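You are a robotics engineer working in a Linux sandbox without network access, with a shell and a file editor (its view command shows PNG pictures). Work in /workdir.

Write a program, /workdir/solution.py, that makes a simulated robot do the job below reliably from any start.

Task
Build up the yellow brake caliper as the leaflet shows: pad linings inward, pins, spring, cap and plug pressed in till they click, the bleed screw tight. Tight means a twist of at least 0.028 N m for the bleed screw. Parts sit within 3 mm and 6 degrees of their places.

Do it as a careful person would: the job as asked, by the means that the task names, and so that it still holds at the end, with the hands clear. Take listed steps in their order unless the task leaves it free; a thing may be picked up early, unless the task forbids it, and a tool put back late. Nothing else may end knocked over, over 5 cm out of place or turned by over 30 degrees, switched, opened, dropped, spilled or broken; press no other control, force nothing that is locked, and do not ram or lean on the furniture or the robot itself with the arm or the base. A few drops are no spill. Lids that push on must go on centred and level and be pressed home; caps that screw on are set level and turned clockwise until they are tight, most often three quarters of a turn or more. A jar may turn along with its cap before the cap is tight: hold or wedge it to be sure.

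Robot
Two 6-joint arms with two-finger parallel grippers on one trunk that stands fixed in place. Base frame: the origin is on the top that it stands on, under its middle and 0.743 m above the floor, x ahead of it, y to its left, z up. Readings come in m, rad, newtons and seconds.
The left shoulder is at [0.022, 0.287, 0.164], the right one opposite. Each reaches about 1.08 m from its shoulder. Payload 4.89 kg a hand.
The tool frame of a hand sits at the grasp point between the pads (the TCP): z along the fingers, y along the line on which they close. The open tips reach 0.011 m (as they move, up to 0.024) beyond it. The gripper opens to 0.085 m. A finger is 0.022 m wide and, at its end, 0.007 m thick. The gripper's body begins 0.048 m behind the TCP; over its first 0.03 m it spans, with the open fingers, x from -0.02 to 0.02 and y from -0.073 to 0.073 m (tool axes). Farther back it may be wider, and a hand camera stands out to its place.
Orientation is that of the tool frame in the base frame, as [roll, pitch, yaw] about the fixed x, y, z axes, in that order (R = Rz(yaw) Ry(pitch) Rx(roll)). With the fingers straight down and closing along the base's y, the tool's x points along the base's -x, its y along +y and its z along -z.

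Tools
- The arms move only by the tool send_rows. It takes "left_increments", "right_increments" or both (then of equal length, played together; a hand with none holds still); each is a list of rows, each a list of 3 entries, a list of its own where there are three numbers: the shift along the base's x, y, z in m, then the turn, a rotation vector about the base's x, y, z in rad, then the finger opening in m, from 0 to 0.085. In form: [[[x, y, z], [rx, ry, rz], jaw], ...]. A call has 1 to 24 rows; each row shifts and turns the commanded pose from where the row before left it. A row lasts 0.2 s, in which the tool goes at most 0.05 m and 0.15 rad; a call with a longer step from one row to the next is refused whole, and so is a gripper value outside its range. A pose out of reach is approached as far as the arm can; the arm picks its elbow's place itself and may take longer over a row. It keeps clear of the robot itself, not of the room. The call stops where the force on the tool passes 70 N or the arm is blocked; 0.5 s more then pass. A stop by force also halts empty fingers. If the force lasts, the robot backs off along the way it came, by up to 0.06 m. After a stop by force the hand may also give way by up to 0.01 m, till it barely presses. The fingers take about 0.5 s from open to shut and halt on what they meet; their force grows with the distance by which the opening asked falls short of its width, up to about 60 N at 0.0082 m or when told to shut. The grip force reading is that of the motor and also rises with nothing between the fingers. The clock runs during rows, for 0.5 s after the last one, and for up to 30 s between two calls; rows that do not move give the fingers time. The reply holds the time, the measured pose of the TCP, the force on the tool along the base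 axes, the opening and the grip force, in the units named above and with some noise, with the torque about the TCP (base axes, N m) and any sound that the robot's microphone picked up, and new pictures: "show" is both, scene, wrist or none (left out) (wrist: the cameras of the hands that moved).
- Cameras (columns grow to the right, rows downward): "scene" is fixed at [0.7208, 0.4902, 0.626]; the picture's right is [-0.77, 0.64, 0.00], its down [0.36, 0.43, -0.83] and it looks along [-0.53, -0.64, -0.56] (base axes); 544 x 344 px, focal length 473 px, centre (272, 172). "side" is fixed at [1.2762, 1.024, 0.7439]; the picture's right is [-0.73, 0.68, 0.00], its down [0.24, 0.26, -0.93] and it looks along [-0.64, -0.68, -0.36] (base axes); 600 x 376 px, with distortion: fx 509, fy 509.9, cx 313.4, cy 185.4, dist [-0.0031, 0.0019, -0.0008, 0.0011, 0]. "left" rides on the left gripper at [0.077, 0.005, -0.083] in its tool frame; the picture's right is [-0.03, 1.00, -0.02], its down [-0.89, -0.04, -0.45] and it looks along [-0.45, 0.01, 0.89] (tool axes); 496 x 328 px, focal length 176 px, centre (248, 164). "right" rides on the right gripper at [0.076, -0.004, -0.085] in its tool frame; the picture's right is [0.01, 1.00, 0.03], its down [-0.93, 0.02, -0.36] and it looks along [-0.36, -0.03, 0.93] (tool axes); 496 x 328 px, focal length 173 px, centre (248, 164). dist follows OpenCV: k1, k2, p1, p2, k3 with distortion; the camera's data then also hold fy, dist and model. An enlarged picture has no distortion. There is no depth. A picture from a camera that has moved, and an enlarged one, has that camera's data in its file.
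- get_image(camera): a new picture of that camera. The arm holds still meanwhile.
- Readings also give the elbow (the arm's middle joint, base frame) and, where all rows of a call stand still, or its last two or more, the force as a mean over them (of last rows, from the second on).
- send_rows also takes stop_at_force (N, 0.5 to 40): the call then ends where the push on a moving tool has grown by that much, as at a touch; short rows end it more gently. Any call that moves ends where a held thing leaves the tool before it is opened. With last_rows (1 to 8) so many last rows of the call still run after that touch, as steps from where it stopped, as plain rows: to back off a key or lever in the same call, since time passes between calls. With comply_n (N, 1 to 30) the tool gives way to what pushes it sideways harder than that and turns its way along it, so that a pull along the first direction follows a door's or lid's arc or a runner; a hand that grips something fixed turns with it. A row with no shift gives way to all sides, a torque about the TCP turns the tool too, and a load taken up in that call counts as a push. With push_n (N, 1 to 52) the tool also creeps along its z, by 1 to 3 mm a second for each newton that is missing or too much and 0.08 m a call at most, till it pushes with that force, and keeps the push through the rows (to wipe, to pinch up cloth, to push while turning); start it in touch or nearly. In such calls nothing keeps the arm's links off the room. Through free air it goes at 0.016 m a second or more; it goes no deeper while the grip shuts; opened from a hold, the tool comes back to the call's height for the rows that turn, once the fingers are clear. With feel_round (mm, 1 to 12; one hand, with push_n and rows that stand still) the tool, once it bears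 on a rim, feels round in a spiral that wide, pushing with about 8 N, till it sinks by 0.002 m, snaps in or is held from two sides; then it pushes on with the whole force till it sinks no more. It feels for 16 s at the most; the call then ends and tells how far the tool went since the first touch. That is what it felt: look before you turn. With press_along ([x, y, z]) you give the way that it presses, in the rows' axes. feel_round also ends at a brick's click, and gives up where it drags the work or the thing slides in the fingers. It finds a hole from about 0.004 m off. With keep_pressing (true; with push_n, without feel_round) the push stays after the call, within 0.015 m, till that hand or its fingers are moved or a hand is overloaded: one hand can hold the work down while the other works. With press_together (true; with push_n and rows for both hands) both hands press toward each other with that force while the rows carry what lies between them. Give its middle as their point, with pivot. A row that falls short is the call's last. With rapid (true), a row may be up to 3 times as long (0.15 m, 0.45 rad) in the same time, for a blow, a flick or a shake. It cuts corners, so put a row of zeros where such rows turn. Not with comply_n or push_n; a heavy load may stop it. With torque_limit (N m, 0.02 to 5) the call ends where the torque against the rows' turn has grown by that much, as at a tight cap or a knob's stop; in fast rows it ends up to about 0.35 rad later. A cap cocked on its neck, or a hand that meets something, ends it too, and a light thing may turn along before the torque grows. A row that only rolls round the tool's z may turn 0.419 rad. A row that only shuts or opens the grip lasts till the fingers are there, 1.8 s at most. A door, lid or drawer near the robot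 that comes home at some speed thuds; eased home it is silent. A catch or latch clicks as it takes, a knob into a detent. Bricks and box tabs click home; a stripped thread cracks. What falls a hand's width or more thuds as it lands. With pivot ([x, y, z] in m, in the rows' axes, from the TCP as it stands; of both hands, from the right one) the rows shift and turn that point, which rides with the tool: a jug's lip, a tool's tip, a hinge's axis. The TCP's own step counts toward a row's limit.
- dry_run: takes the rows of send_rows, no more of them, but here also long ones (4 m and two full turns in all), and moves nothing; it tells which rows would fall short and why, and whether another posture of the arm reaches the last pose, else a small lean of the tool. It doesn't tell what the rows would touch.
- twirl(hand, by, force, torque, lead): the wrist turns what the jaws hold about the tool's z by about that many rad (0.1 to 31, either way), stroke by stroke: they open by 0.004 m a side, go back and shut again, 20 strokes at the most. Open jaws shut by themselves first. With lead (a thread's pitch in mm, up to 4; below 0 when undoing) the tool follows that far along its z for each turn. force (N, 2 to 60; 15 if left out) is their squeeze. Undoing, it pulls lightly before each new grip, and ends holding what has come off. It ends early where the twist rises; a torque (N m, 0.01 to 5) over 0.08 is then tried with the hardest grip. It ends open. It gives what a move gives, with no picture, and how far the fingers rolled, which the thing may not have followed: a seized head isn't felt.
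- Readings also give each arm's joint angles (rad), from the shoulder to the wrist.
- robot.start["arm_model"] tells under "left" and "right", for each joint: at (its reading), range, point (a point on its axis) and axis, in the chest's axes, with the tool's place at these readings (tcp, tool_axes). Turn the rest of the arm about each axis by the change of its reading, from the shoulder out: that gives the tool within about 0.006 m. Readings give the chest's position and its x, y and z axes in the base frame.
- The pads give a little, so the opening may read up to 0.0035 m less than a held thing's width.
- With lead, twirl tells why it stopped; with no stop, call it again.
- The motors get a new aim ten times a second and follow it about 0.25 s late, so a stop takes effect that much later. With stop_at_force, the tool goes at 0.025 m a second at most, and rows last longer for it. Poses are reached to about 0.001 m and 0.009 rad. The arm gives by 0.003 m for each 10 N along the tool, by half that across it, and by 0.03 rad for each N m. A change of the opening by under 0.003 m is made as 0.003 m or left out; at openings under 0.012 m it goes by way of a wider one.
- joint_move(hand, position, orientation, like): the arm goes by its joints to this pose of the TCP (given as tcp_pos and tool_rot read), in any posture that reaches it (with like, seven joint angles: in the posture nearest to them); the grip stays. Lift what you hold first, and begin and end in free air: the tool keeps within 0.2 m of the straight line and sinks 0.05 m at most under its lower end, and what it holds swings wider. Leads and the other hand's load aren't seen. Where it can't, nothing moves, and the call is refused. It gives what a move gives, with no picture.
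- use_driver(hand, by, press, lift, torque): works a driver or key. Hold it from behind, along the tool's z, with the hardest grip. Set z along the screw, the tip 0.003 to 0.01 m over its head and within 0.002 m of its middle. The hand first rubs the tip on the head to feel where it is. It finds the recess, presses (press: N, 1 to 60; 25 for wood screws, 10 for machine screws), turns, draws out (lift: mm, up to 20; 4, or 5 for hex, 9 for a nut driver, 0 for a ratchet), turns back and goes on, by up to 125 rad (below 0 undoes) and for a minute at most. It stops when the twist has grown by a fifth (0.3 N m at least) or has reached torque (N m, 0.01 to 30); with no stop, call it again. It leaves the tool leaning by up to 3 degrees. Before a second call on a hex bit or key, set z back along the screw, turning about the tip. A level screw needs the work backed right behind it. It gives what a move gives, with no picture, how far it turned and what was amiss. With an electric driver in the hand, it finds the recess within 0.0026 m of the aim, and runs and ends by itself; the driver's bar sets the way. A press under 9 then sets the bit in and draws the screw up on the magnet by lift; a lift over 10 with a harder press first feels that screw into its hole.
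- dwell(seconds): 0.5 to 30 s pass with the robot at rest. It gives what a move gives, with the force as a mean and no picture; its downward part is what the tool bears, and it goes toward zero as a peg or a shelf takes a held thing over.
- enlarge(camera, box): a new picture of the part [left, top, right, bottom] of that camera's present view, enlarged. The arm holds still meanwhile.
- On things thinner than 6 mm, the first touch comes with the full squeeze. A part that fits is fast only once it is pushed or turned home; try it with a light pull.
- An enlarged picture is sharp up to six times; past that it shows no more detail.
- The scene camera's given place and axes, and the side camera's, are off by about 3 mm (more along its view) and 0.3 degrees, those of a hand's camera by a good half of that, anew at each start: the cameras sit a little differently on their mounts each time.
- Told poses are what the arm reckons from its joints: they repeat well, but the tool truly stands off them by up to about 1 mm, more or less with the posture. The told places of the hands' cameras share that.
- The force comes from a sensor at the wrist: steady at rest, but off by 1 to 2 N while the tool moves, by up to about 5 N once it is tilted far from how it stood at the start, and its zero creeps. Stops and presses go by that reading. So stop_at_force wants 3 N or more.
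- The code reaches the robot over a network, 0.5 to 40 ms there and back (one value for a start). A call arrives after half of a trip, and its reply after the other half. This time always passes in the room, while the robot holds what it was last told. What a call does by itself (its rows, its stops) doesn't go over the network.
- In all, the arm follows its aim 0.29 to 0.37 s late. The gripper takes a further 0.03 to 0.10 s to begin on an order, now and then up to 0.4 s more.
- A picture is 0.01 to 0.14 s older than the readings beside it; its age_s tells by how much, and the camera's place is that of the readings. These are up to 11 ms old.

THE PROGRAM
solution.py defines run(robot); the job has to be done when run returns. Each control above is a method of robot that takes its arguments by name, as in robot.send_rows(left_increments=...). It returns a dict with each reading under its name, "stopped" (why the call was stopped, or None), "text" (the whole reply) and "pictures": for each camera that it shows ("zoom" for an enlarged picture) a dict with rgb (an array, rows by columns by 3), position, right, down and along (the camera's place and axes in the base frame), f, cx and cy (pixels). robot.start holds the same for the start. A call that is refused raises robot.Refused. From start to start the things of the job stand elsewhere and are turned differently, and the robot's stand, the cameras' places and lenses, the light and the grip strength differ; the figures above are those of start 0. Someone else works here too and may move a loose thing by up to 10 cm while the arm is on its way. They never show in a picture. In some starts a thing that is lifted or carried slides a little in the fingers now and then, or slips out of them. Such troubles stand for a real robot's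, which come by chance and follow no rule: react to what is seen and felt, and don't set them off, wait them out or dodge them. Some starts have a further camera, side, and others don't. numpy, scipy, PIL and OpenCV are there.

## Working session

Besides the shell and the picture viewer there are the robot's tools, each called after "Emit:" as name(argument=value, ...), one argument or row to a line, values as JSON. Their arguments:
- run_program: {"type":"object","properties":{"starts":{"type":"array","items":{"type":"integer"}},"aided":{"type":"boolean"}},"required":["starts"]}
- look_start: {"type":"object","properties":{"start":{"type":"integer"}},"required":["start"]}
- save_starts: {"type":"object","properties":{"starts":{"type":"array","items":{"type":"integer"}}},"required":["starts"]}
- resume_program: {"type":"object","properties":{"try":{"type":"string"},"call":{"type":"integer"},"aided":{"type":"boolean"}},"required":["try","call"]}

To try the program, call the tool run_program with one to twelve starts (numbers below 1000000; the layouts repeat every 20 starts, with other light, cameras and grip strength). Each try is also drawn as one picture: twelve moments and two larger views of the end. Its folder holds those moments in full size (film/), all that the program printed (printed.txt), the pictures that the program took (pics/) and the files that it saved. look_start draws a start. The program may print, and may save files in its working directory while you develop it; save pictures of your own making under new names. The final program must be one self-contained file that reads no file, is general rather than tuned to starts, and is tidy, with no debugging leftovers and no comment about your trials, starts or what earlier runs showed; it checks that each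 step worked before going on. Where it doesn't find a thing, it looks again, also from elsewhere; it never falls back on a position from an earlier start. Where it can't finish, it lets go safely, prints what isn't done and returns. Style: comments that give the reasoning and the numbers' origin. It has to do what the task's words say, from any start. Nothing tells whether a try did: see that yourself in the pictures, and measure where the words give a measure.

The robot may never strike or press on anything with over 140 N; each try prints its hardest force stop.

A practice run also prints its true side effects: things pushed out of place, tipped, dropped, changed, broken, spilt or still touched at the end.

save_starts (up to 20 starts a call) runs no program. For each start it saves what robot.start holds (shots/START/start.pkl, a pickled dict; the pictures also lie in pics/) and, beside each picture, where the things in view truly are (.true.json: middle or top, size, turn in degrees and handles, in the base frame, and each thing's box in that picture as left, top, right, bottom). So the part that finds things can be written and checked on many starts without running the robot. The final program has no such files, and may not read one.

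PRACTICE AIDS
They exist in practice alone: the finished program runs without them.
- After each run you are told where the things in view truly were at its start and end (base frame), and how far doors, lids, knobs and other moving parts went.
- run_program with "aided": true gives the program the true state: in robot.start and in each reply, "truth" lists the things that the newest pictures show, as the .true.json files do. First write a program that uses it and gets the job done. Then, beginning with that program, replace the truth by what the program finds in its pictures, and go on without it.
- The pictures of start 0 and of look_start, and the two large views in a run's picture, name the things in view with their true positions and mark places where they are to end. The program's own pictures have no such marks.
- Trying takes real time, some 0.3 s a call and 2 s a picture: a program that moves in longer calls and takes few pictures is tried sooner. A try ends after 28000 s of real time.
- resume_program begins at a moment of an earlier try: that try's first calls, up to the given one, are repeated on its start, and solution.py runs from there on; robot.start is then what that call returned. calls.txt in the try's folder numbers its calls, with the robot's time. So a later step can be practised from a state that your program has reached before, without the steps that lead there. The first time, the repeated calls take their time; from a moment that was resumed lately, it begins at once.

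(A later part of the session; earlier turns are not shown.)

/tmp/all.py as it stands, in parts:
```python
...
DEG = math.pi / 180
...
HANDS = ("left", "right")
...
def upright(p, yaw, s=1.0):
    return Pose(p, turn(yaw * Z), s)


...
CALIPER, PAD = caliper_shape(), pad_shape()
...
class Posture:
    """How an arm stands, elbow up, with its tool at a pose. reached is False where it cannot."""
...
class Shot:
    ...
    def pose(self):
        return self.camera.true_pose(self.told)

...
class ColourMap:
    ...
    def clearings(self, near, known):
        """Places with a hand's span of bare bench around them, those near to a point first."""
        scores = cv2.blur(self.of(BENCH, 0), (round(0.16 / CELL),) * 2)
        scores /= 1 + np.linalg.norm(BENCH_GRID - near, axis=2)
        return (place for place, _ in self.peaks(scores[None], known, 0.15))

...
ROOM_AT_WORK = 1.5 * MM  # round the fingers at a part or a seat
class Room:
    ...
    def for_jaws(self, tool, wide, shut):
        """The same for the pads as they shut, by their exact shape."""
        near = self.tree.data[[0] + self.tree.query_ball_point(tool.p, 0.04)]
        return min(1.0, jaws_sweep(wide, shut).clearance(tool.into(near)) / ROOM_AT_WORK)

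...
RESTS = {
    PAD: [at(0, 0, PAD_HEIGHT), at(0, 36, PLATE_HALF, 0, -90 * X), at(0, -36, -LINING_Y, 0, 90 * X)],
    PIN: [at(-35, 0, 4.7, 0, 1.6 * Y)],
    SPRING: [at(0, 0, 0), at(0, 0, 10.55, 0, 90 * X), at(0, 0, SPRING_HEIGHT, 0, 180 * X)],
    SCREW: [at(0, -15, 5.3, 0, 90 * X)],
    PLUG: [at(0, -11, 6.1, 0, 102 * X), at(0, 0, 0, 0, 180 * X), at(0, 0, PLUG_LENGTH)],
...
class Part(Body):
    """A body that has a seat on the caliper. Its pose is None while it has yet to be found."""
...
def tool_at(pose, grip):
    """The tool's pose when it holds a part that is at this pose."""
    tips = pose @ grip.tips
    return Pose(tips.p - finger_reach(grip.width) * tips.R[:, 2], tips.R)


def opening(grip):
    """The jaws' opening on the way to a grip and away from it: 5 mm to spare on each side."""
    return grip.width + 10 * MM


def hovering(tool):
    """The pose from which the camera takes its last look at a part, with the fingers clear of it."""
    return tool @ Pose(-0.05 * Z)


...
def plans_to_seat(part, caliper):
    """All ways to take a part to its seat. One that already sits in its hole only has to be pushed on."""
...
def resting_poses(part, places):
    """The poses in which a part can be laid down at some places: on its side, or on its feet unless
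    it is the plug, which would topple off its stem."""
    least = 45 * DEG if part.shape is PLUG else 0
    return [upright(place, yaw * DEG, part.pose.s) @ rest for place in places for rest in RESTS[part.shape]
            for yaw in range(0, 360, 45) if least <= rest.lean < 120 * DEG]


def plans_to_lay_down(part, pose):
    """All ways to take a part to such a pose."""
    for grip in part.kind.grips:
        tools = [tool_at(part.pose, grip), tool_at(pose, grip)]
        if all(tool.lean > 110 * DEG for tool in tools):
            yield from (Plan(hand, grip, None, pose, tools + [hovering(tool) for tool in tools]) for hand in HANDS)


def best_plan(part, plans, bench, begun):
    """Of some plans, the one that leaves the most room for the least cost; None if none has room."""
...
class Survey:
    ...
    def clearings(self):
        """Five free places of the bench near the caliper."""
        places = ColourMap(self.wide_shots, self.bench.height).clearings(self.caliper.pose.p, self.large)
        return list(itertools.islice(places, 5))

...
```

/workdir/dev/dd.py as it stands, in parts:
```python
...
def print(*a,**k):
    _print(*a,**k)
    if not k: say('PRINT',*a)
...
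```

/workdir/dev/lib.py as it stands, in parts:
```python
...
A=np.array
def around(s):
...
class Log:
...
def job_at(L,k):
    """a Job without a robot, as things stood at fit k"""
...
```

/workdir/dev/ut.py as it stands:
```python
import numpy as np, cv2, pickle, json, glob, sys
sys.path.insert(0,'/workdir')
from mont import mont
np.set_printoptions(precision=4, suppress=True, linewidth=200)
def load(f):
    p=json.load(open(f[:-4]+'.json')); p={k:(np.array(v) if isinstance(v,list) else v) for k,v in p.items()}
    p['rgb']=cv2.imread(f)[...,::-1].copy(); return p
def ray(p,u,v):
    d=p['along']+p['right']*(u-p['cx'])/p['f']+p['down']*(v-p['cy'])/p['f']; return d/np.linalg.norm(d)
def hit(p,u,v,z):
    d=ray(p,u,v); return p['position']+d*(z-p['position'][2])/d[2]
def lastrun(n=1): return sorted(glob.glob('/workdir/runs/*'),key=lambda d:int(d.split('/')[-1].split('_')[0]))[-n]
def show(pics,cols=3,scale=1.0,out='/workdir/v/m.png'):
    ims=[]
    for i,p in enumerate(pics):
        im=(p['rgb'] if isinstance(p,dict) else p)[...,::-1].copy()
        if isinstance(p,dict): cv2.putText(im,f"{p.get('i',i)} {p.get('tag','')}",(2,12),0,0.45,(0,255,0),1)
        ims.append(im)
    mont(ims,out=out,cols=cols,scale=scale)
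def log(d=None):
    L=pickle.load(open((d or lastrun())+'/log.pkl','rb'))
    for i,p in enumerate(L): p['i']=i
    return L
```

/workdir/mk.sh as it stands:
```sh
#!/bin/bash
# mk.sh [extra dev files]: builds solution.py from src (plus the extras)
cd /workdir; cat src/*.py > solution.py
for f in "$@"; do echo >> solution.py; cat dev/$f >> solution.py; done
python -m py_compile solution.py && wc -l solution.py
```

Emit:
run_program(
  starts=[400,401,402,403,404,405,406,407,408,409,410,411],
)

```text
start 400: the program ran to its end; ended at 591 s after 453 calls; force stops 0; side effects: none; picture: runs/065_start400/film.png
truly, at the start (base frame, m): caliper pad middle [0.265, -0.225, 0.045], turned -86.0 degrees; caliper pad middle [0.201, -0.229, 0.045], turned -86.0 degrees; pad pin middle [0.221, 0.107, 0.028], turned 101.0 degrees; pad pin middle [0.212, 0.152, 0.028], turned 101.0 degrees; pad spring middle [0.107, -0.207, 0.01], turned 99.0 degrees; bleed screw middle [0.157, 0.189, 0.02], turned -94.0 degrees; dust cap middle [0.242, 0.215, 0.023], turned 118.0 degrees; inlet plug middle [0.149, 0.234, 0.018], turned -12.0 degrees; pad rack middle [0.233, -0.227, 0.011], turned 94.0 degrees
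truly, at the end (base frame, m): caliper pad middle [0.146, -0.049, 0.063], turned 92.0 degrees; caliper pad middle [0.182, -0.049, 0.063], turned -87.0 degrees; pad pin middle [0.171, -0.07, 0.09], turned 92.0 degrees; pad pin middle [0.169, -0.026, 0.09], turned 92.0 degrees; pad spring middle [0.164, -0.048, 0.099], turned 92.0 degrees; bleed screw middle [0.12, 0.002, 0.1], turned -97.0 degrees; dust cap middle [0.12, 0.002, 0.112], turned 120.0 degrees; inlet plug middle [0.124, -0.102, 0.097], turned -20.0 degrees

start 401: the program ran to its end; ended at 545 s after 413 calls; force stops 0; side effects: none; picture: runs/065_start401/film.png
truly, at the start (base frame, m): caliper pad middle [0.505, -0.252, 0.044], turned 100.0 degrees; caliper pad middle [0.437, -0.264, 0.044], turned 100.0 degrees; pad pin middle [0.455, 0.154, 0.026], turned 91.0 degrees; pad pin middle [0.455, 0.203, 0.026], turned 91.0 degrees; pad spring middle [0.358, -0.312, 0.007], turned 87.0 degrees; bleed screw middle [0.404, 0.251, 0.018], turned 59.0 degrees; dust cap middle [0.471, 0.238, 0.021], turned 76.0 degrees; inlet plug middle [0.403, 0.3, 0.015], turned -172.0 degrees; pad rack middle [0.471, -0.258, 0.008], turned 100.0 degrees; small parts block middle [0.448, 0.227, 0.01], turned 91.0 degrees; leaflet middle [0.209, 0.017, 0.129], turned 96.0 degrees
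truly, at the end (base frame, m): caliper pad middle [0.483, -0.054, 0.064], turned 97.0 degrees; caliper pad middle [0.521, -0.049, 0.064], turned -83.0 degrees; pad pin middle [0.51, -0.075, 0.092], turned 97.0 degrees; pad pin middle [0.505, -0.028, 0.092], turned 97.0 degrees; pad spring middle [0.502, -0.052, 0.102], turned 97.0 degrees; bleed screw middle [0.45, -0.003, 0.103], turned 13.0 degrees; dust cap middle [0.45, -0.003, 0.115], turned 51.0 degrees; inlet plug middle [0.463, -0.112, 0.1], turned 166.0 degrees

start 402: the program ran to its end; ended at 555 s after 434 calls; force stops 0; side effects: none; picture: runs/065_start402/film.png
truly, at the start (base frame, m): caliper pad middle [0.452, -0.355, 0.044], turned 127.0 degrees; caliper pad middle [0.399, -0.395, 0.044], turned 127.0 degrees; pad pin middle [0.564, 0.041, 0.026], turned 125.0 degrees; pad pin middle [0.537, 0.08, 0.026], turned 125.0 degrees; pad spring middle [0.376, -0.259, 0.008], turned 113.0 degrees; bleed screw middle [0.47, 0.092, 0.019], turned 55.0 degrees; dust cap middle [0.506, 0.131, 0.021], turned 46.0 degrees; inlet plug middle [0.443, 0.131, 0.016], turned 153.0 degrees; small parts block middle [0.519, 0.097, 0.011], turned 125.0 degrees; pad rack middle [0.426, -0.375, 0.009], turned 127.0 degrees; leaflet middle [0.175, -0.053, 0.12], turned 88.0 degrees
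truly, at the end (base frame, m): caliper pad middle [0.45, -0.154, 0.063], turned 91.0 degrees; caliper pad middle [0.487, -0.152, 0.063], turned -89.0 degrees; pad pin middle [0.474, -0.175, 0.09], turned 91.0 degrees; pad pin middle [0.474, -0.129, 0.09], turned 91.0 degrees; pad spring middle [0.468, -0.152, 0.1], turned 91.0 degrees; bleed screw middle [0.423, -0.1, 0.101], turned 163.0 degrees; dust cap middle [0.423, -0.1, 0.113], turned 30.0 degrees; inlet plug middle [0.425, -0.207, 0.098], turned 119.0 degrees
spring: the fingers missed it

start 403: the program ran to its end; ended at 664 s after 525 calls; force stops 0; side effects: none; picture: runs/065_start403/film.png
truly, at the start (base frame, m): caliper pad middle [0.066, 0.225, 0.047], turned -52.0 degrees; caliper pad middle [0.12, 0.266, 0.047], turned -52.0 degrees; pad pin middle [0.129, -0.152, 0.029], turned -78.0 degrees; pad pin middle [0.139, -0.2, 0.029], turned -78.0 degrees; pad spring middle [0.265, 0.158, 0.01], turned -86.0 degrees; bleed screw middle [0.198, -0.237, 0.021], turned -24.0 degrees; dust cap middle [0.107, -0.25, 0.024], turned -46.0 degrees; inlet plug middle [0.208, -0.285, 0.018], turned -5.0 degrees; leaflet middle [0.494, 0.128, 0.13], turned -103.0 degrees; pad rack middle [0.093, 0.245, 0.012], turned -52.0 degrees
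truly, at the end (base frame, m): caliper pad middle [0.151, 0.052, 0.066], turned -85.0 degrees; caliper pad middle [0.113, 0.049, 0.066], turned 95.0 degrees; pad pin middle [0.124, 0.073, 0.094], turned -85.0 degrees; pad pin middle [0.129, 0.027, 0.094], turned -85.0 degrees; pad spring middle [0.132, 0.051, 0.104], turned -85.0 degrees; bleed screw middle [0.182, 0.0, 0.105], turned -67.0 degrees; dust cap middle [0.182, 0.0, 0.118], turned -43.0 degrees; inlet plug middle [0.172, 0.109, 0.102], turned 20.0 degrees
first pin: stopped in row 5 (left hand): the held thing left the tool; the commanded pose is now the measured one

start 404: the program ran to its end; ended at 558 s after 427 calls; force stops 0; side effects: none; picture: runs/065_start404/film.png
truly, at the start (base frame, m): caliper pad middle [0.182, -0.267, 0.045], turned -98.0 degrees; caliper pad middle [0.116, -0.258, 0.045], turned -98.0 degrees; pad pin middle [0.095, 0.166, 0.028], turned 97.0 degrees; pad pin middle [0.089, 0.213, 0.028], turned 97.0 degrees; pad spring middle [0.03, -0.254, 0.009], turned 91.0 degrees; bleed screw middle [0.035, 0.254, 0.02], turned -29.0 degrees; dust cap middle [0.128, 0.26, 0.022], turned 99.0 degrees; inlet plug middle [0.029, 0.301, 0.017], turned -125.0 degrees; pad rack middle [0.149, -0.263, 0.01], turned 82.0 degrees
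truly, at the end (base frame, m): caliper pad middle [0.117, -0.044, 0.064], turned 93.0 degrees; caliper pad middle [0.153, -0.041, 0.064], turned -87.0 degrees; pad pin middle [0.142, -0.064, 0.091], turned 93.0 degrees; pad pin middle [0.141, -0.019, 0.091], turned 93.0 degrees; pad spring middle [0.135, -0.042, 0.101], turned 93.0 degrees; bleed screw middle [0.089, 0.009, 0.102], turned -148.0 degrees; dust cap middle [0.089, 0.009, 0.114], turned 88.0 degrees; inlet plug middle [0.095, -0.097, 0.099], turned -159.0 degrees

start 405: the program ran to its end; ended at 542 s after 406 calls; force stops 0; side effects: none; picture: runs/065_start405/film.png
truly, at the start (base frame, m): caliper pad middle [0.513, -0.416, 0.045], turned 80.0 degrees; caliper pad middle [0.446, -0.405, 0.045], turned 80.0 degrees; pad pin middle [0.531, 0.084, 0.027], turned 91.0 degrees; pad pin middle [0.529, 0.132, 0.027], turned 91.0 degrees; pad spring middle [0.346, -0.381, 0.009], turned 85.0 degrees; bleed screw middle [0.478, 0.18, 0.019], turned 103.0 degrees; dust cap middle [0.562, 0.166, 0.022], turned -71.0 degrees; inlet plug middle [0.477, 0.228, 0.017], turned -113.0 degrees; pad rack middle [0.479, -0.41, 0.01], turned 80.0 degrees; leaflet middle [0.284, 0.026, 0.12], turned 77.0 degrees; small parts block middle [0.523, 0.156, 0.012], turned 91.0 degrees
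truly, at the end (base frame, m): caliper pad middle [0.47, -0.128, 0.065], turned 86.0 degrees; caliper pad middle [0.507, -0.131, 0.065], turned -93.0 degrees; pad pin middle [0.492, -0.153, 0.093], turned 86.0 degrees; pad pin middle [0.495, -0.106, 0.093], turned 86.0 degrees; pad spring middle [0.488, -0.129, 0.102], turned 86.0 degrees; bleed screw middle [0.447, -0.072, 0.104], turned -171.0 degrees; dust cap middle [0.447, -0.072, 0.116], turned -88.0 degrees; inlet plug middle [0.44, -0.181, 0.101], turned -147.0 degrees

start 406: the program ran to its end; ended at 607 s after 499 calls; force stops 0; side effects: none; picture: runs/065_start406/film.png
truly, at the start (base frame, m): caliper pad middle [0.054, 0.135, 0.044], turned 90.0 degrees; caliper pad middle [0.123, 0.135, 0.044], turned 90.0 degrees; pad pin middle [0.221, -0.234, 0.025], turned -83.0 degrees; pad pin middle [0.227, -0.283, 0.025], turned -83.0 degrees; pad spring middle [0.194, 0.23, 0.006], turned -93.0 degrees; bleed screw middle [0.284, -0.326, 0.017], turned -40.0 degrees; dust cap middle [0.198, -0.328, 0.02], turned -157.0 degrees; inlet plug middle [0.29, -0.376, 0.015], turned -92.0 degrees; leaflet middle [0.44, -0.158, 0.129], turned -90.0 degrees; brake cleaner can middle [0.564, 0.404, 0.108], turned -78.0 degrees
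truly, at the end (base frame, m): caliper pad middle [0.115, -0.052, 0.064], turned 90.0 degrees; caliper pad middle [0.154, -0.052, 0.064], turned -91.0 degrees; pad pin middle [0.127, -0.076, 0.092], turned -91.0 degrees; pad pin middle [0.129, -0.028, 0.092], turned -91.0 degrees; pad spring middle [0.134, -0.052, 0.102], turned -91.0 degrees; bleed screw middle [0.179, -0.108, 0.103], turned -15.0 degrees; dust cap middle [0.179, -0.108, 0.116], turned -161.0 degrees; inlet plug middle [0.181, 0.003, 0.1], turned -100.0 degrees

start 407: the program ran to its end; ended at 540 s after 402 calls; force stops 0; side effects: none; picture: runs/065_start407/film.png
truly, at the start (base frame, m): caliper pad middle [0.51, -0.216, 0.042], turned 116.0 degrees; caliper pad middle [0.449, -0.246, 0.042], turned 116.0 degrees; pad pin middle [0.307, 0.135, 0.024], turned 126.0 degrees; pad pin middle [0.278, 0.174, 0.024], turned 126.0 degrees; pad spring middle [0.313, -0.215, 0.005], turned 114.0 degrees; bleed screw middle [0.21, 0.183, 0.016], turned -77.0 degrees; dust cap middle [0.265, 0.249, 0.019], turned -33.0 degrees; inlet plug middle [0.181, 0.222, 0.013], turned -127.0 degrees; pad rack middle [0.48, -0.231, 0.006], turned 116.0 degrees; small parts block middle [0.259, 0.19, 0.008], turned 126.0 degrees; leaflet middle [0.175, -0.267, 0.121], turned 125.0 degrees
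truly, at the end (base frame, m): caliper pad middle [0.329, -0.041, 0.061], turned 130.0 degrees; caliper pad middle [0.357, -0.017, 0.061], turned -49.0 degrees; pad pin middle [0.362, -0.042, 0.089], turned 130.0 degrees; pad pin middle [0.332, -0.007, 0.089], turned 131.0 degrees; pad spring middle [0.343, -0.028, 0.099], turned 130.0 degrees; bleed screw middle [0.273, -0.016, 0.1], turned -95.0 degrees; dust cap middle [0.273, -0.016, 0.112], turned -38.0 degrees; inlet plug middle [0.344, -0.099, 0.097], turned -153.0 degrees

start 408: the program ran to its end; ended at 645 s after 494 calls; force stops 0; side effects: none; picture: runs/065_start408/film.png
truly, at the start (base frame, m): caliper pad middle [0.505, -0.363, 0.05], turned 139.0 degrees; caliper pad middle [0.46, -0.415, 0.05], turned 139.0 degrees; pad pin middle [0.516, 0.032, 0.032], turned 74.0 degrees; pad pin middle [0.529, 0.08, 0.032], turned 74.0 degrees; pad spring middle [0.301, -0.373, 0.013], turned 84.0 degrees; bleed screw middle [0.494, 0.141, 0.024], turned 89.0 degrees; dust cap middle [0.578, 0.101, 0.026], turned -30.0 degrees; inlet plug middle [0.507, 0.189, 0.021], turned 172.0 degrees; small parts block middle [0.53, 0.105, 0.016], turned 74.0 degrees; leaflet middle [0.279, -0.018, 0.141], turned 84.0 degrees; pad rack middle [0.483, -0.389, 0.014], turned 139.0 degrees
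truly, at the end (base frame, m): caliper pad middle [0.473, -0.153, 0.07], turned 86.0 degrees; caliper pad middle [0.512, -0.156, 0.07], turned -95.0 degrees; pad pin middle [0.497, -0.178, 0.098], turned 86.0 degrees; pad pin middle [0.5, -0.131, 0.098], turned 85.0 degrees; pad spring middle [0.492, -0.154, 0.108], turned 85.0 degrees; bleed screw middle [0.451, -0.095, 0.109], turned 164.0 degrees; dust cap middle [0.451, -0.095, 0.122], turned -49.0 degrees; inlet plug middle [0.442, -0.206, 0.106], turned 148.0 degrees
back pad: it is no longer where it was seen
spring: stopped in row 5 (left hand): the held thing left the tool; the commanded pose is now the measured one

start 409: the program ran to its end; ended at 578 s after 430 calls; force stops 0; side effects: none; picture: runs/065_start409/film.png
truly, at the start (base frame, m): caliper pad middle [0.43, -0.36, 0.05], turned -109.0 degrees; caliper pad middle [0.374, -0.32, 0.05], turned -110.0 degrees; pad pin middle [0.418, 0.061, 0.032], turned 73.0 degrees; pad pin middle [0.432, 0.107, 0.032], turned 73.0 degrees; pad spring middle [0.269, -0.348, 0.013], turned 77.0 degrees; bleed screw middle [0.399, 0.168, 0.024], turned -125.0 degrees; dust cap middle [0.466, 0.173, 0.026], turned -142.0 degrees; inlet plug middle [0.414, 0.215, 0.021], turned -49.0 degrees; pad rack middle [0.399, -0.35, 0.014], turned 71.0 degrees; small parts block middle [0.434, 0.132, 0.016], turned 73.0 degrees; leaflet middle [0.189, -0.033, 0.133], turned 92.0 degrees
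truly, at the end (base frame, m): caliper pad middle [0.466, -0.159, 0.069], turned -92.0 degrees; caliper pad middle [0.428, -0.158, 0.069], turned 88.0 degrees; pad pin middle [0.453, -0.182, 0.097], turned 88.0 degrees; pad pin middle [0.454, -0.136, 0.097], turned 88.0 degrees; pad spring middle [0.448, -0.159, 0.106], turned 88.0 degrees; bleed screw middle [0.405, -0.103, 0.108], turned 26.0 degrees; dust cap middle [0.405, -0.103, 0.12], turned -175.0 degrees; inlet plug middle [0.401, -0.211, 0.105], turned -94.0 degrees
front pad: stopped in row 5 (right hand): the held thing left the tool; the commanded pose is now the measured one

start 410: the program ran to its end; ended at 262 s after 132 calls; force stops 0; side effects: none; picture: runs/065_start410/film.png
truly, at the start (base frame, m): caliper pad middle [0.147, -0.28, 0.041], turned 44.0 degrees; caliper pad middle [0.101, -0.232, 0.041], turned 44.0 degrees; pad pin middle [0.219, 0.097, 0.024], turned 101.0 degrees; pad pin middle [0.21, 0.143, 0.024], turned 101.0 degrees; pad spring middle [0.006, -0.292, 0.006], turned 113.0 degrees; bleed screw middle [0.154, 0.179, 0.016], turned 146.0 degrees; dust cap middle [0.21, 0.207, 0.019], turned -165.0 degrees; inlet plug middle [0.145, 0.225, 0.014], turned 65.0 degrees
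truly, at the end (base frame, m): caliper pad middle [0.203, -0.185, 0.0], turned 96.0 degrees; caliper pad middle [0.119, -0.049, 0.06], turned 90.0 degrees; pad pin middle [0.219, 0.097, 0.024], turned 101.0 degrees; pad pin middle [0.21, 0.143, 0.024], turned 101.0 degrees; pad spring middle [0.006, -0.292, 0.006], turned 113.0 degrees; bleed screw middle [0.154, 0.179, 0.016], turned 146.0 degrees; dust cap middle [0.21, 0.207, 0.019], turned -165.0 degrees; inlet plug middle [0.145, 0.225, 0.014], turned 65.0 degrees
front pad: stopped in row 10 (left hand): the held thing left the tool; the commanded pose is now the measured one
front pad: neither hand has room to take it
front pad: neither hand has room to take it
front pad: neither hand has room to take it
Stopped: the front pad could not be put in. Not fitted: front pad, first pin, second pin, spring, bleed screw, inlet plug, dust cap

start 411: the program ran to its end; ended at 515 s after 397 calls; force stops 0; side effects: none; picture: runs/065_start411/film.png
truly, at the start (base frame, m): caliper pad middle [0.529, -0.451, 0.046], turned 70.0 degrees; caliper pad middle [0.466, -0.428, 0.046], turned 70.0 degrees; pad pin middle [0.588, 0.034, 0.028], turned 95.0 degrees; pad pin middle [0.584, 0.082, 0.028], turned 95.0 degrees; pad spring middle [0.237, -0.337, 0.01], turned 58.0 degrees; bleed screw middle [0.532, 0.125, 0.021], turned -14.0 degrees; dust cap middle [0.584, 0.119, 0.023], turned 30.0 degrees; inlet plug middle [0.528, 0.172, 0.018], turned 32.0 degrees; pad rack middle [0.497, -0.439, 0.011], turned 70.0 degrees; small parts block middle [0.577, 0.105, 0.013], turned 95.0 degrees; leaflet middle [0.293, -0.021, 0.131], turned 82.0 degrees
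truly, at the end (base frame, m): caliper pad middle [0.505, -0.159, 0.065], turned -96.0 degrees; caliper pad middle [0.467, -0.156, 0.065], turned 84.0 degrees; pad pin middle [0.49, -0.181, 0.092], turned 84.0 degrees; pad pin middle [0.495, -0.135, 0.092], turned 84.0 degrees; pad spring middle [0.486, -0.157, 0.102], turned 84.0 degrees; bleed screw middle [0.449, -0.1, 0.103], turned 20.0 degrees; dust cap middle [0.449, -0.1, 0.115], turned -6.0 degrees; inlet plug middle [0.437, -0.205, 0.1], turned -10.0 degrees
```

```bash
cd /workdir && cmp solution.py runs/065_start400/solution.py && cp solution.py dev/final065.txt; ls runs/065_start410 runs/065_start410/pics | tail -30; tail -40 runs/065_start410/calls.txt | cut -c1-140
```

```text
116_zoom.json
116_zoom.png
117_zoom.json
117_zoom.png
121_zoom.json
121_zoom.png
124_zoom.json
124_zoom.png
128_zoom.json
128_zoom.png
129_zoom.json
129_zoom.png
130_zoom.json
130_zoom.png
131_zoom.json
131_zoom.png
135_zoom.json
135_zoom.png
138_zoom.json
138_zoom.png
142_zoom.json
142_zoom.png
143_zoom.json
143_zoom.png
144_zoom.json
144_zoom.png
148_zoom.json
148_zoom.png
151_zoom.json
151_zoom.png
93 109.4 s send_rows
94 109.4 s dry_run
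95 114.5 s send_rows
96 114.5 s enlarge
97 114.5 s enlarge
98 117.9 s enlarge
99 126.2 s enlarge
100 128.6 s dry_run
101 129.7 s send_rows
102 129.7 s enlarge
103 130.1 s dry_run
104 131.6 s send_rows
105 131.6 s enlarge
106 161.6 s dry_run
107 163.1 s send_rows
108 163.1 s enlarge
109 163.1 s enlarge
110 166.8 s enlarge
111 175.1 s enlarge
112 177.6 s dry_run
113 178.6 s send_rows
114 178.6 s enlarge
115 179.1 s dry_run
116 181.4 s send_rows
117 181.4 s enlarge
118 211.4 s dry_run
119 212.8 s send_rows
120 212.8 s enlarge
121 212.9 s enlarge
122 215.9 s enlarge
123 223.7 s dry_run
124 225.6 s send_rows
125 225.6 s enlarge
126 226.0 s dry_run
127 227.6 s send_rows
128 227.7 s enlarge
129 255.7 s dry_run
130 260.3 s send_rows
131 260.3 s dry_run
132 262.1 s send_rows
```

View /workdir/runs/065_start410/film.png

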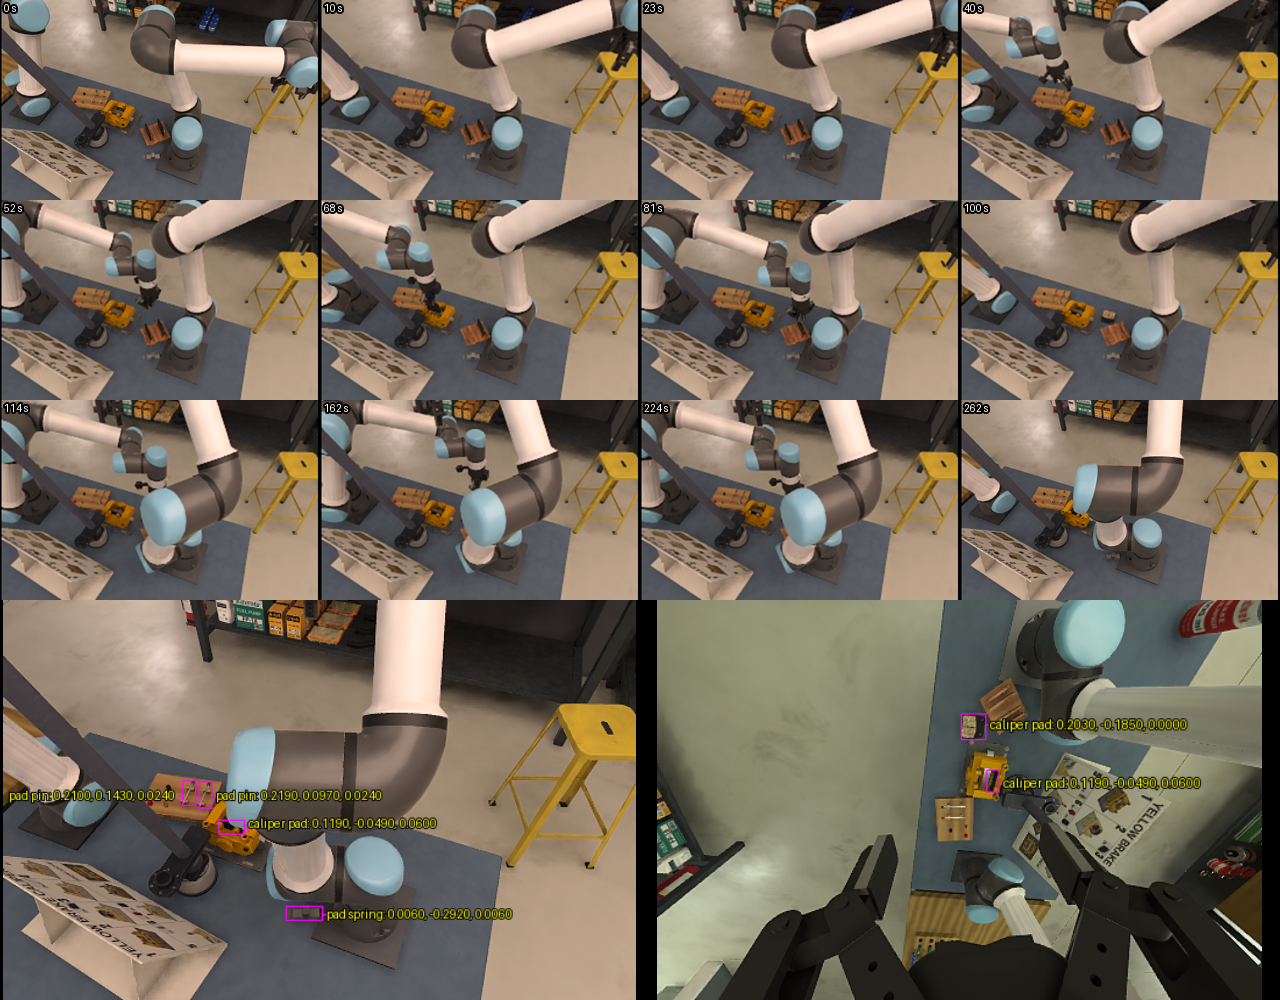

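```bash
cd /workdir && ./mk.sh debug.py
```

```text
2442 solution.py
```

Emit:
run_program(
  starts=[410],
)

```text
start 410: the program ran to its end; ended at 716 s after 538 calls; force stops 0; side effects: none; picture: runs/066_start410/film.png
truly, at the start (base frame, m): caliper pad middle [0.147, -0.28, 0.041], turned 44.0 degrees; caliper pad middle [0.101, -0.232, 0.041], turned 44.0 degrees; pad pin middle [0.219, 0.097, 0.024], turned 101.0 degrees; pad pin middle [0.21, 0.143, 0.024], turned 101.0 degrees; pad spring middle [0.006, -0.292, 0.006], turned 113.0 degrees; bleed screw middle [0.154, 0.179, 0.016], turned 146.0 degrees; dust cap middle [0.21, 0.207, 0.019], turned -165.0 degrees; inlet plug middle [0.145, 0.225, 0.014], turned 65.0 degrees
truly, at the end (base frame, m): caliper pad middle [0.156, -0.05, 0.06], turned -90.0 degrees; caliper pad middle [0.12, -0.049, 0.06], turned 90.0 degrees; pad pin middle [0.145, -0.027, 0.087], turned 90.0 degrees; pad pin middle [0.144, -0.072, 0.087], turned 90.0 degrees; pad spring middle [0.138, -0.049, 0.096], turned 90.0 degrees; bleed screw middle [0.095, 0.003, 0.097], turned -32.0 degrees; dust cap middle [0.095, 0.003, 0.109], turned 180.0 degrees; inlet plug middle [0.095, -0.101, 0.095], turned 53.0 degrees
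first pin: it slipped in the fingers
spring: it is no longer where it was seen
real 610 s, cpu 103, 104 pictures, 232 MB
```

```bash
cd /workdir && awk '/PLAN first pin/{f=1} /PLAN second pin/{f=0} f' runs/066_start410/trace.txt | grep -v "lambda\|settle" | cut -c1-170 | head -40; cat dev/res1.py; grep -n "PLAN front pad" -B3 -A4 runs/066_start410/trace.txt | cut -c1-150
```

```text
 135.0 PLAN first pin right   lean 0 cost 0.00 short 0.000 [[1.02, 0.59, 0.04, 0.85], [0.85, 0.35, 0.1, 0.85]]
 141.8 calibrate grip r 1  [175.7, 189.0, 184.3] F [-0.3, -0.2, 0.2] gap 85.2 0.0 
 141.8  way right [ 1.17  0.61  0.18 -1.19] [ 1.19  0.3   0.18 -1.17] room [1. 1.] top 0.18 n 11
 144.8 calibrate travel r 11  [49.3, -88.6, 183.7] F [-0.2, 0.4, -0.1] gap 85.2 0.1 
 144.8  way right [ 1.19  0.3   0.18 -1.17] [ 1.03  0.45  0.18 -1.32] room [1. 1.] top 0.18 n 7
 146.9 calibrate travel r 7  [177.2, 38.6, 184.7] F [-0.4, -0.1, -0.1] gap 85.2 0.0 
 146.9  way right [ 1.03  0.45  0.18 -1.33] [0.88 0.42 0.18 1.66] room [1. 1.] top 0.18 n 24
 152.4 calibrate travel r 24  [226.8, -10.1, 184.9] F [-0.7, 0.2, 0.4] gap 85.2 0.1 
 152.4  fit#117 calibrated_fit CALIPER [138.1, -49.4, -6.4] [0.1, 0.0, 89.8] s0.981 d[0.0, 0.1, -0.4] m0.70 n15230 ['sc9', 'le10', 'si11', 'le25', 'le26', 'le27', 'le28',
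 152.4  fit#118 calibrated_fit CALIPER [138.1, -49.4, -6.3] [0.1, 0.0, 89.8] s0.981 d[0.0, 0.0, 0.0] m0.70 n15201 ['sc9', 'le10', 'si11', 'le25', 'le26', 'le27', 'le28', 
 152.4  way right [0.88 0.42 0.18 1.66] [1.02 0.59 0.09 0.85] room [1. 1.] top 0.17 n 8
 157.4 take travel r 8  [252.9, 149.6, 90.1] F [-0.4, -0.3, 0.3] gap 19.2 0.1 
 157.4  fit#119 match_among PIN [243.0, 149.2, 24.0] [0.0, -0.0, -169.1] s0.981 d[0.3, 1.3, -0.0] m0.72 n231 ['ri51']
 157.4  fit#120 match_among PIN [243.0, 149.2, 24.0] [0.0, -0.0, -169.1] s0.981 d[0.3, 1.3, -0.0] m0.72 n231 ['ri51']
 160.1 attempt take r 1 {'stop_at_force': 7.0} [253.7, 151.8, 40.3] F [-0.4, -0.2, 0.7] gap 19.2 0.0 
 161.1 shut_on grip r 1  [253.8, 151.8, 40.4] F [-0.3, -0.0, 0.4] gap 8.8 33.2 
 161.9 shut_on grip r 1  [253.7, 151.9, 40.3] F [-0.1, 0.1, 0.5] gap 8.8 33.6 
 163.5 carry_in lift r 5  [253.7, 151.7, 75.5] F [-0.4, 0.2, -0.4] gap 8.8 33.7 
 163.5  way right [1.02 0.59 0.08 0.82] [0.69 0.38 0.14 0.69] room [1. 1.] top 0.14 n 10
 166.2 carry_in travel r 10  [270.0, -72.5, 135.6] F [-0.5, 0.4, -0.5] gap 8.8 33.0 
 167.5 attempt carry_in r 1 {'stop_at_force': 7.0} [269.7, -72.5, 118.6] F [-0.5, 0.1, 0.2] gap 8.8 33.4 
 167.5  fit#121 close_look CALIPER [138.2, -49.3, -6.3] [0.1, 0.0, 89.8] s0.981 d[0.1, 0.1, 0.0] m0.59 n1024 ['ri52']
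 167.5  fit#122 close_look CALIPER [137.9, -49.6, -5.9] [0.1, 0.0, 89.8] s0.981 d[-0.3, -0.3, 0.4] m0.84 n706 ['sc53']
 167.5  fit#123 see_in_hand PIN [10.6, -0.2, 17.0] [179.6, 0.3, 0.2] s0.981 d[-0.5, -0.2, 0.8] m0.54 n246 ['ri52', 'sc53']
 173.8 attempt carry_in r 1 {'stop_at_force': 7.0} [269.5, -71.8, 104.0] F [-0.5, 0.1, 0.0] gap 8.8 33.6 
 174.8 slide tare r 2  [269.4, -71.8, 104.1] F [-0.4, 0.1, 0.1] gap 8.8 33.9 
 176.0 carry_in slide r 17 {'stop_at_force': 13.0} [266.9, -71.7, 104.9] F [-0.5, 0.2, -0.5] gap 8.8 33.1 {'stopped': "stopped in row 3 (right hand): the force on the too
 177.2 carry_in slide r 17 {'stop_at_force': 13.0} [266.4, -71.2, 104.5] F [-0.4, 0.3, -0.3] gap 8.8 33.4 {'stopped': "stopped in row 3 (right hand): the force on the too
 178.3 carry_in slide r 17 {'stop_at_force': 17.0} [265.9, -71.5, 104.9] F [-0.4, 0.2, -0.1] gap 8.8 33.6 {'stopped': "stopped in row 3 (right hand): the force on the too
 195.5 carry_in slide r 4 {'push_n': 13.0, 'feel_round': 4, 'press_along': [-0.9999906595682679, 0.003933449290222035, 0.0017912992217786327]} [259.8, -71.3, 104.7] F [7.
 196.3 slide ease r 1  [260.0, -71.8, 104.3] F [2.4, 0.9, -0.7] gap 9.2 33.7 
 197.5 carry_in slide r 16 {'stop_at_force': 21.0} [259.3, -72.2, 105.5] F [-0.3, 0.3, -0.3] gap 8.8 32.8 {'stopped': "stopped in row 3 (right hand): the force on the too
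 214.9 carry_in slide r 4 {'push_n': 13.0, 'feel_round': 4, 'press_along': [-0.9999906595682679, 0.003933449290222035, 0.0017912992217786327]} [254.8, -76.1, 104.3] F [7.
 215.8 slide ease r 1  [254.9, -76.1, 104.3] F [3.1, 1.0, -0.6] gap 9.2 33.4 
 217.7 carry_in slide r 15 {'stop_at_force': 25.0} [238.1, -76.2, 108.8] F [-0.7, 0.1, -0.1] gap 5.2 23.9 {'stopped': "stopped in row 7 (right hand): the force on the too
 218.5 slide is_threaded r 1  [238.1, -81.2, 108.7] F [-0.2, 0.6, -0.2] gap 5.2 23.7 
 219.3 slide is_threaded r 1  [238.6, -76.1, 108.7] F [-0.5, 0.1, -0.5] gap 5.2 23.7 
 219.3  way right [0.74 0.36 0.11 0.74] [1.41 0.27 0.05 1.24] room [0.76 0.86] top 0.21 n 19
 224.0 put_away travel r 19  [-29.8, -128.4, 54.1] F [-0.2, -0.1, 0.4] gap 5.2 23.9 
 226.0 put_away tare r 2  [-28.6, -128.2, 39.0] F [-0.2, 0.4, 0.4] gap 5.2 23.0 
_run2=run
def run(robot):
    pics={}
    for c in ('scene','left','right'):
        pics[c]=robot.get_image(camera=c)['pictures'][c]
    robot.start['pictures']=pics
    _run2(robot)
def _build(self):
    self.survey.look_around()
    p=self.parts[0]; p.pose=self.caliper.pose@p.seat; self.done.append(p)
    self.parts[1].lose(np.array([0.29,-0.27,0.05]))
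    for part in self.parts[1:3]:
        self.install(part); self.done.append(part)
Job.build=_build
106-  77.4  fit#63 settled PAD [113.7, -46.0, 161.2] [1.4, 1.2, 89.6] s0.981 d[-1.7, 3.2, 2.2] m0.25 n925 ['le33', 'sc34', 'si35']
107-  77.4  fit#64 settled PAD [113.3, -44.7, 166.0] [0.2, 2.1, 89.4] s0.981 d[-2.1, 4.4, 2.1] m0.34 n768 ['le33', 'sc34', 'si35']
108-  77.4 MEASURE back pad  [0.5 0.6 0.8] 1.5
109:  77.4 PLAN front pad left   lean 0 cost 0.00 short 0.000 [[1.26, 0.69, 0.09, -1.12], [1.08, 0.46, 0.1, 2.64]]
110-  77.4  way right [-1.74  0.27  0.6  -1.49] [-1.94  0.27  0.6  -1.5 ] room [1. 1.] top 0.60 n 3
111-  81.0 make_way travel r 3  [88.7, -719.4, 599.6] F [-0.1, 0.2, -0.3] gap 85.2 0.1 
112-  81.0  way left [ 1.17  0.47  0.15 -0.39] [ 1.26  0.69  0.14 -1.12] room [1. 1.] top 0.15 n 9
113-  83.4 take travel l 9  [142.7, -276.8, 134.9] F [-1.3, 0.6, 0.4] gap 14.8 0.0 
```

```bash
cd /workdir && ls runs/065_start410/pics/*.png | tail -16 | tr '\n' ' '; python - <<'EOF'
import cv2,numpy as np
ims=[cv2.imread(f'/workdir/runs/065_start410/pics/{n}_zoom.png') for n in (142,148,151)]
ims=[cv2.resize(i,(520,344)) for i in ims]
cv2.imwrite('/workdir/v/m.png',np.hstack(ims))
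EOF
```

```text
runs/065_start410/pics/115_zoom.png runs/065_start410/pics/116_zoom.png runs/065_start410/pics/117_zoom.png runs/065_start410/pics/121_zoom.png runs/065_start410/pics/124_zoom.png runs/065_start410/pics/128_zoom.png runs/065_start410/pics/129_zoom.png runs/065_start410/pics/130_zoom.png runs/065_start410/pics/131_zoom.png runs/065_start410/pics/135_zoom.png runs/065_start410/pics/138_zoom.png runs/065_start410/pics/142_zoom.png runs/065_start410/pics/143_zoom.png runs/065_start410/pics/144_zoom.png runs/065_start410/pics/148_zoom.png runs/065_start410/pics/151_zoom.png 
```

View /workdir/v/m.png

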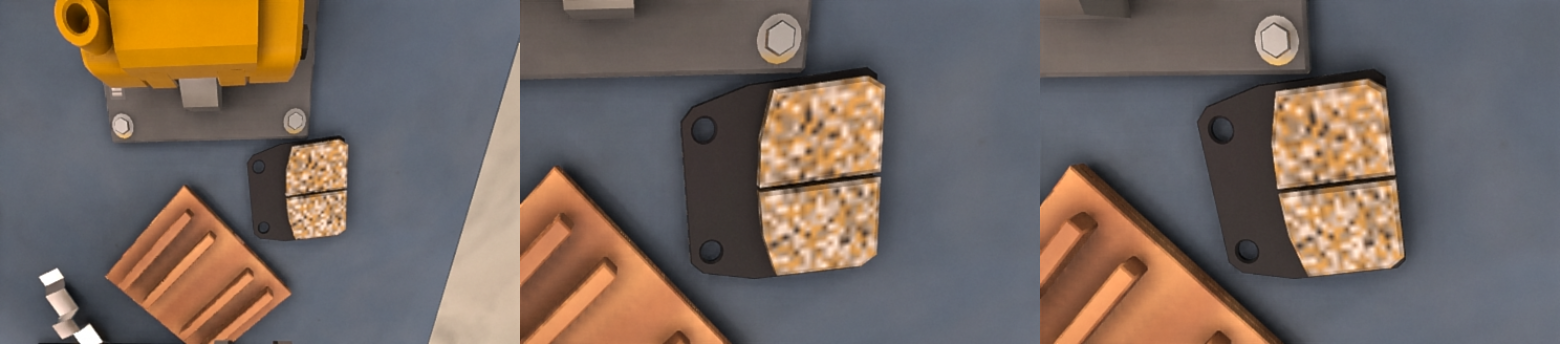

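```bash
cd /workdir/dev && cat > t410.py <<'EOF'
from lib import *
import time
L=Log('066_start410')
k=next(i for i,f in enumerate(L.F) if i>64 and f['shape']=='PAD')
J,part,b=job_at(L,k)
print(part.name,[(getattr(t,'name',''),(t.pose.p*1000).round().tolist()) for t in J.bench.things if t.pose], J.bench.height)
for rest in RESTS[PAD][1:]:
  for yaw in (96,276):
    p=upright(A([0.203,-0.185,J.bench.height]),yaw*DEG,J.bench.size)@rest
    if p.R[2,1]<-0.9 and p.R[0,2]<0: part.pose=p
print(part.pose.p,part.pose.R.round(2))
for hand in HANDS:
    room=J.bench.room(hand,but=part,alone=True)
    ok=[]
    for i,g in enumerate(part.kind.grips):
        t=tool_at(part.pose,g)
        r=min(room.around(Posture(hand,q),opening(g),ROOM_AT_WORK) for q in (t,hovering(t))); j=room.for_jaws(t,opening(g),g.width)
        if min(r,j)>0: ok.append((i,round(g.width*1000),g.short,round(float(r),2),round(float(j),2)))
    print(hand,ok)
C=J.survey.clearings(); print([c.round(3).tolist() for c in C])
laid=Part(part.name,part.kind,part.seat)
for c in C:
  t=time.time(); row=[]
  for laid.pose in resting_poses(part,[c]):
    plan=best_plan(part,plans_to_lay_down(part,laid.pose),J.bench,False)
    seat=best_plan(laid,plans_to_seat(laid,J.caliper),J.bench,False)
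    row.append(('L' if plan else '.')+('S' if seat else '.'))
  print(c.round(2),' '.join(row),round(time.time()-t))
EOF
python t410.py
```

```text
back pad [('', [138.0, -49.0, -6.0]), ('', [-192.0, 71.0, -7.0]), ('', [200.0, 165.0, -6.0]), ('', [124.0, -256.0, -6.0]), ('front pad', [115.0, -49.0, 96.0])] -0.006102666917560871
[ 0.1679 -0.1887 -0.0038] [[-0.1  -0.   -0.99]
 [ 0.99 -0.   -0.1 ]
 [ 0.   -1.    0.  ]]
left [(43, 72, inf, 0.79, 1.0), (44, 72, inf, 0.35, 1.0), (46, 72, inf, 0.91, 1.0), (47, 72, inf, 0.93, 1.0), (48, 72, inf, 0.91, 1.0), (49, 72, inf, 0.55, 1.0), (50, 72, inf, 0.26, 1.0), (52, 72, inf, 1.0, 1.0), (53, 72, inf, 0.92, 1.0), (54, 72, inf, 1.0, 1.0), (55, 72, inf, 0.28, 1.0), (58, 72, inf, 1.0, 1.0), (59, 72, inf, 0.9, 1.0), (60, 72, inf, 1.0, 1.0), (61, 72, inf, 0.04, 1.0), (64, 72, inf, 1.0, 1.0), (65, 72, inf, 0.89, 1.0), (66, 72, inf, 1.0, 1.0)]
right [(43, 72, inf, 0.84, 1.0), (44, 72, inf, 0.35, 1.0), (47, 72, inf, 1.0, 1.0), (49, 72, inf, 0.55, 1.0), (50, 72, inf, 0.26, 1.0), (53, 72, inf, 1.0, 1.0), (55, 72, inf, 0.28, 1.0), (59, 72, inf, 1.0, 1.0), (61, 72, inf, 0.04, 1.0), (65, 72, inf, 1.0, 1.0)]
[[0.024, 0.132, -0.006], [0.258, -0.162, -0.006], [0.258, -0.36, -0.006], [0.264, -0.012, -0.006], [-0.132, -0.342, -0.006]]
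[ 0.02  0.13 -0.01] .S .S .S .S .S .S .S .S L. L. L. L. L. L. LS LS .. .. .. .. .. .. .. .. 10
[ 0.26 -0.16 -0.01] .S .S .S .S .S .S .S .S L. L. L. LS L. L. LS LS .. .. .. .. .. .. .. .. 9
[ 0.26 -0.36 -0.01] .S .S .S .S .S .S .S .S LS L. L. L. L. LS LS LS .. .. .. .. .. .. .. .. 8
[ 0.26 -0.01 -0.01] .S .S .S .S .S .S .S .S LS L. .. L. L. LS .S LS .. .. .. .. .. .. .. .. 10
[-0.13 -0.34 -0.01] .S .S .S .S .S .S .S .S .S L. .. .. .. L. .. .. .. .. .. .. .. .. .. .. 6
```

```bash
cd /workdir && sed -n 70,95p runs/065_start410/calls.txt | tr '\n' ';'; sed -i 's/\[0.29,-0.27,0.05\]/[0.18,-0.2,0.05]/; s/self.parts\[1:3\]/self.parts[1:2]/' dev/res1.py && ./mk.sh debug.py res1.py
```

```text
70 75.5 s enlarge;71 77.3 s dry_run;72 78.5 s send_rows;73 78.6 s dry_run;74 80.8 s send_rows;75 80.8 s enlarge;76 80.9 s dry_run;77 81.9 s send_rows;78 82.7 s send_rows;79 84.3 s send_rows;80 85.1 s send_rows;81 85.9 s send_rows;82 86.9 s send_rows;83 88.5 s send_rows;84 88.7 s dry_run;85 88.8 s dry_run;86 91.5 s send_rows;87 92.5 s send_rows;88 93.9 s send_rows;89 94.6 s dry_run;90 99.5 s send_rows;91 99.5 s dry_run;92 105.0 s send_rows;93 109.4 s send_rows;94 109.4 s dry_run;95 114.5 s send_rows;2457 solution.py
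```

Emit:
resume_program(
  try="065_start410",
  call=90,
)

```text
start 410: the program ran to its end; ended at 264 s after 81 calls; force stops 0; side effects: none; picture: runs/067_start410/film.png
truly, at the start (base frame, m): caliper pad middle [0.147, -0.28, 0.041], turned 44.0 degrees; caliper pad middle [0.101, -0.232, 0.041], turned 44.0 degrees; pad pin middle [0.219, 0.097, 0.024], turned 101.0 degrees; pad pin middle [0.21, 0.143, 0.024], turned 101.0 degrees; pad spring middle [0.006, -0.292, 0.006], turned 113.0 degrees; bleed screw middle [0.154, 0.179, 0.016], turned 146.0 degrees; dust cap middle [0.21, 0.207, 0.019], turned -165.0 degrees; inlet plug middle [0.145, 0.225, 0.014], turned 65.0 degrees
truly, at the end (base frame, m): caliper pad middle [0.203, -0.185, 0.0], turned 96.0 degrees; caliper pad middle [0.119, -0.049, 0.06], turned 90.0 degrees; pad pin middle [0.219, 0.097, 0.024], turned 101.0 degrees; pad pin middle [0.21, 0.143, 0.024], turned 101.0 degrees; pad spring middle [0.006, -0.292, 0.006], turned 113.0 degrees; bleed screw middle [0.154, 0.179, 0.016], turned 146.0 degrees; dust cap middle [0.21, 0.207, 0.019], turned -165.0 degrees; inlet plug middle [0.145, 0.225, 0.014], turned 65.0 degrees
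front pad: neither hand has room to take it
front pad: neither hand has room to take it
front pad: neither hand has room to take it
Stopped: the front pad could not be put in. Not fitted: front pad, first pin, second pin, spring, bleed screw, inlet plug, dust cap
real 271 s, cpu 119, 44 pictures, 204 MB
```

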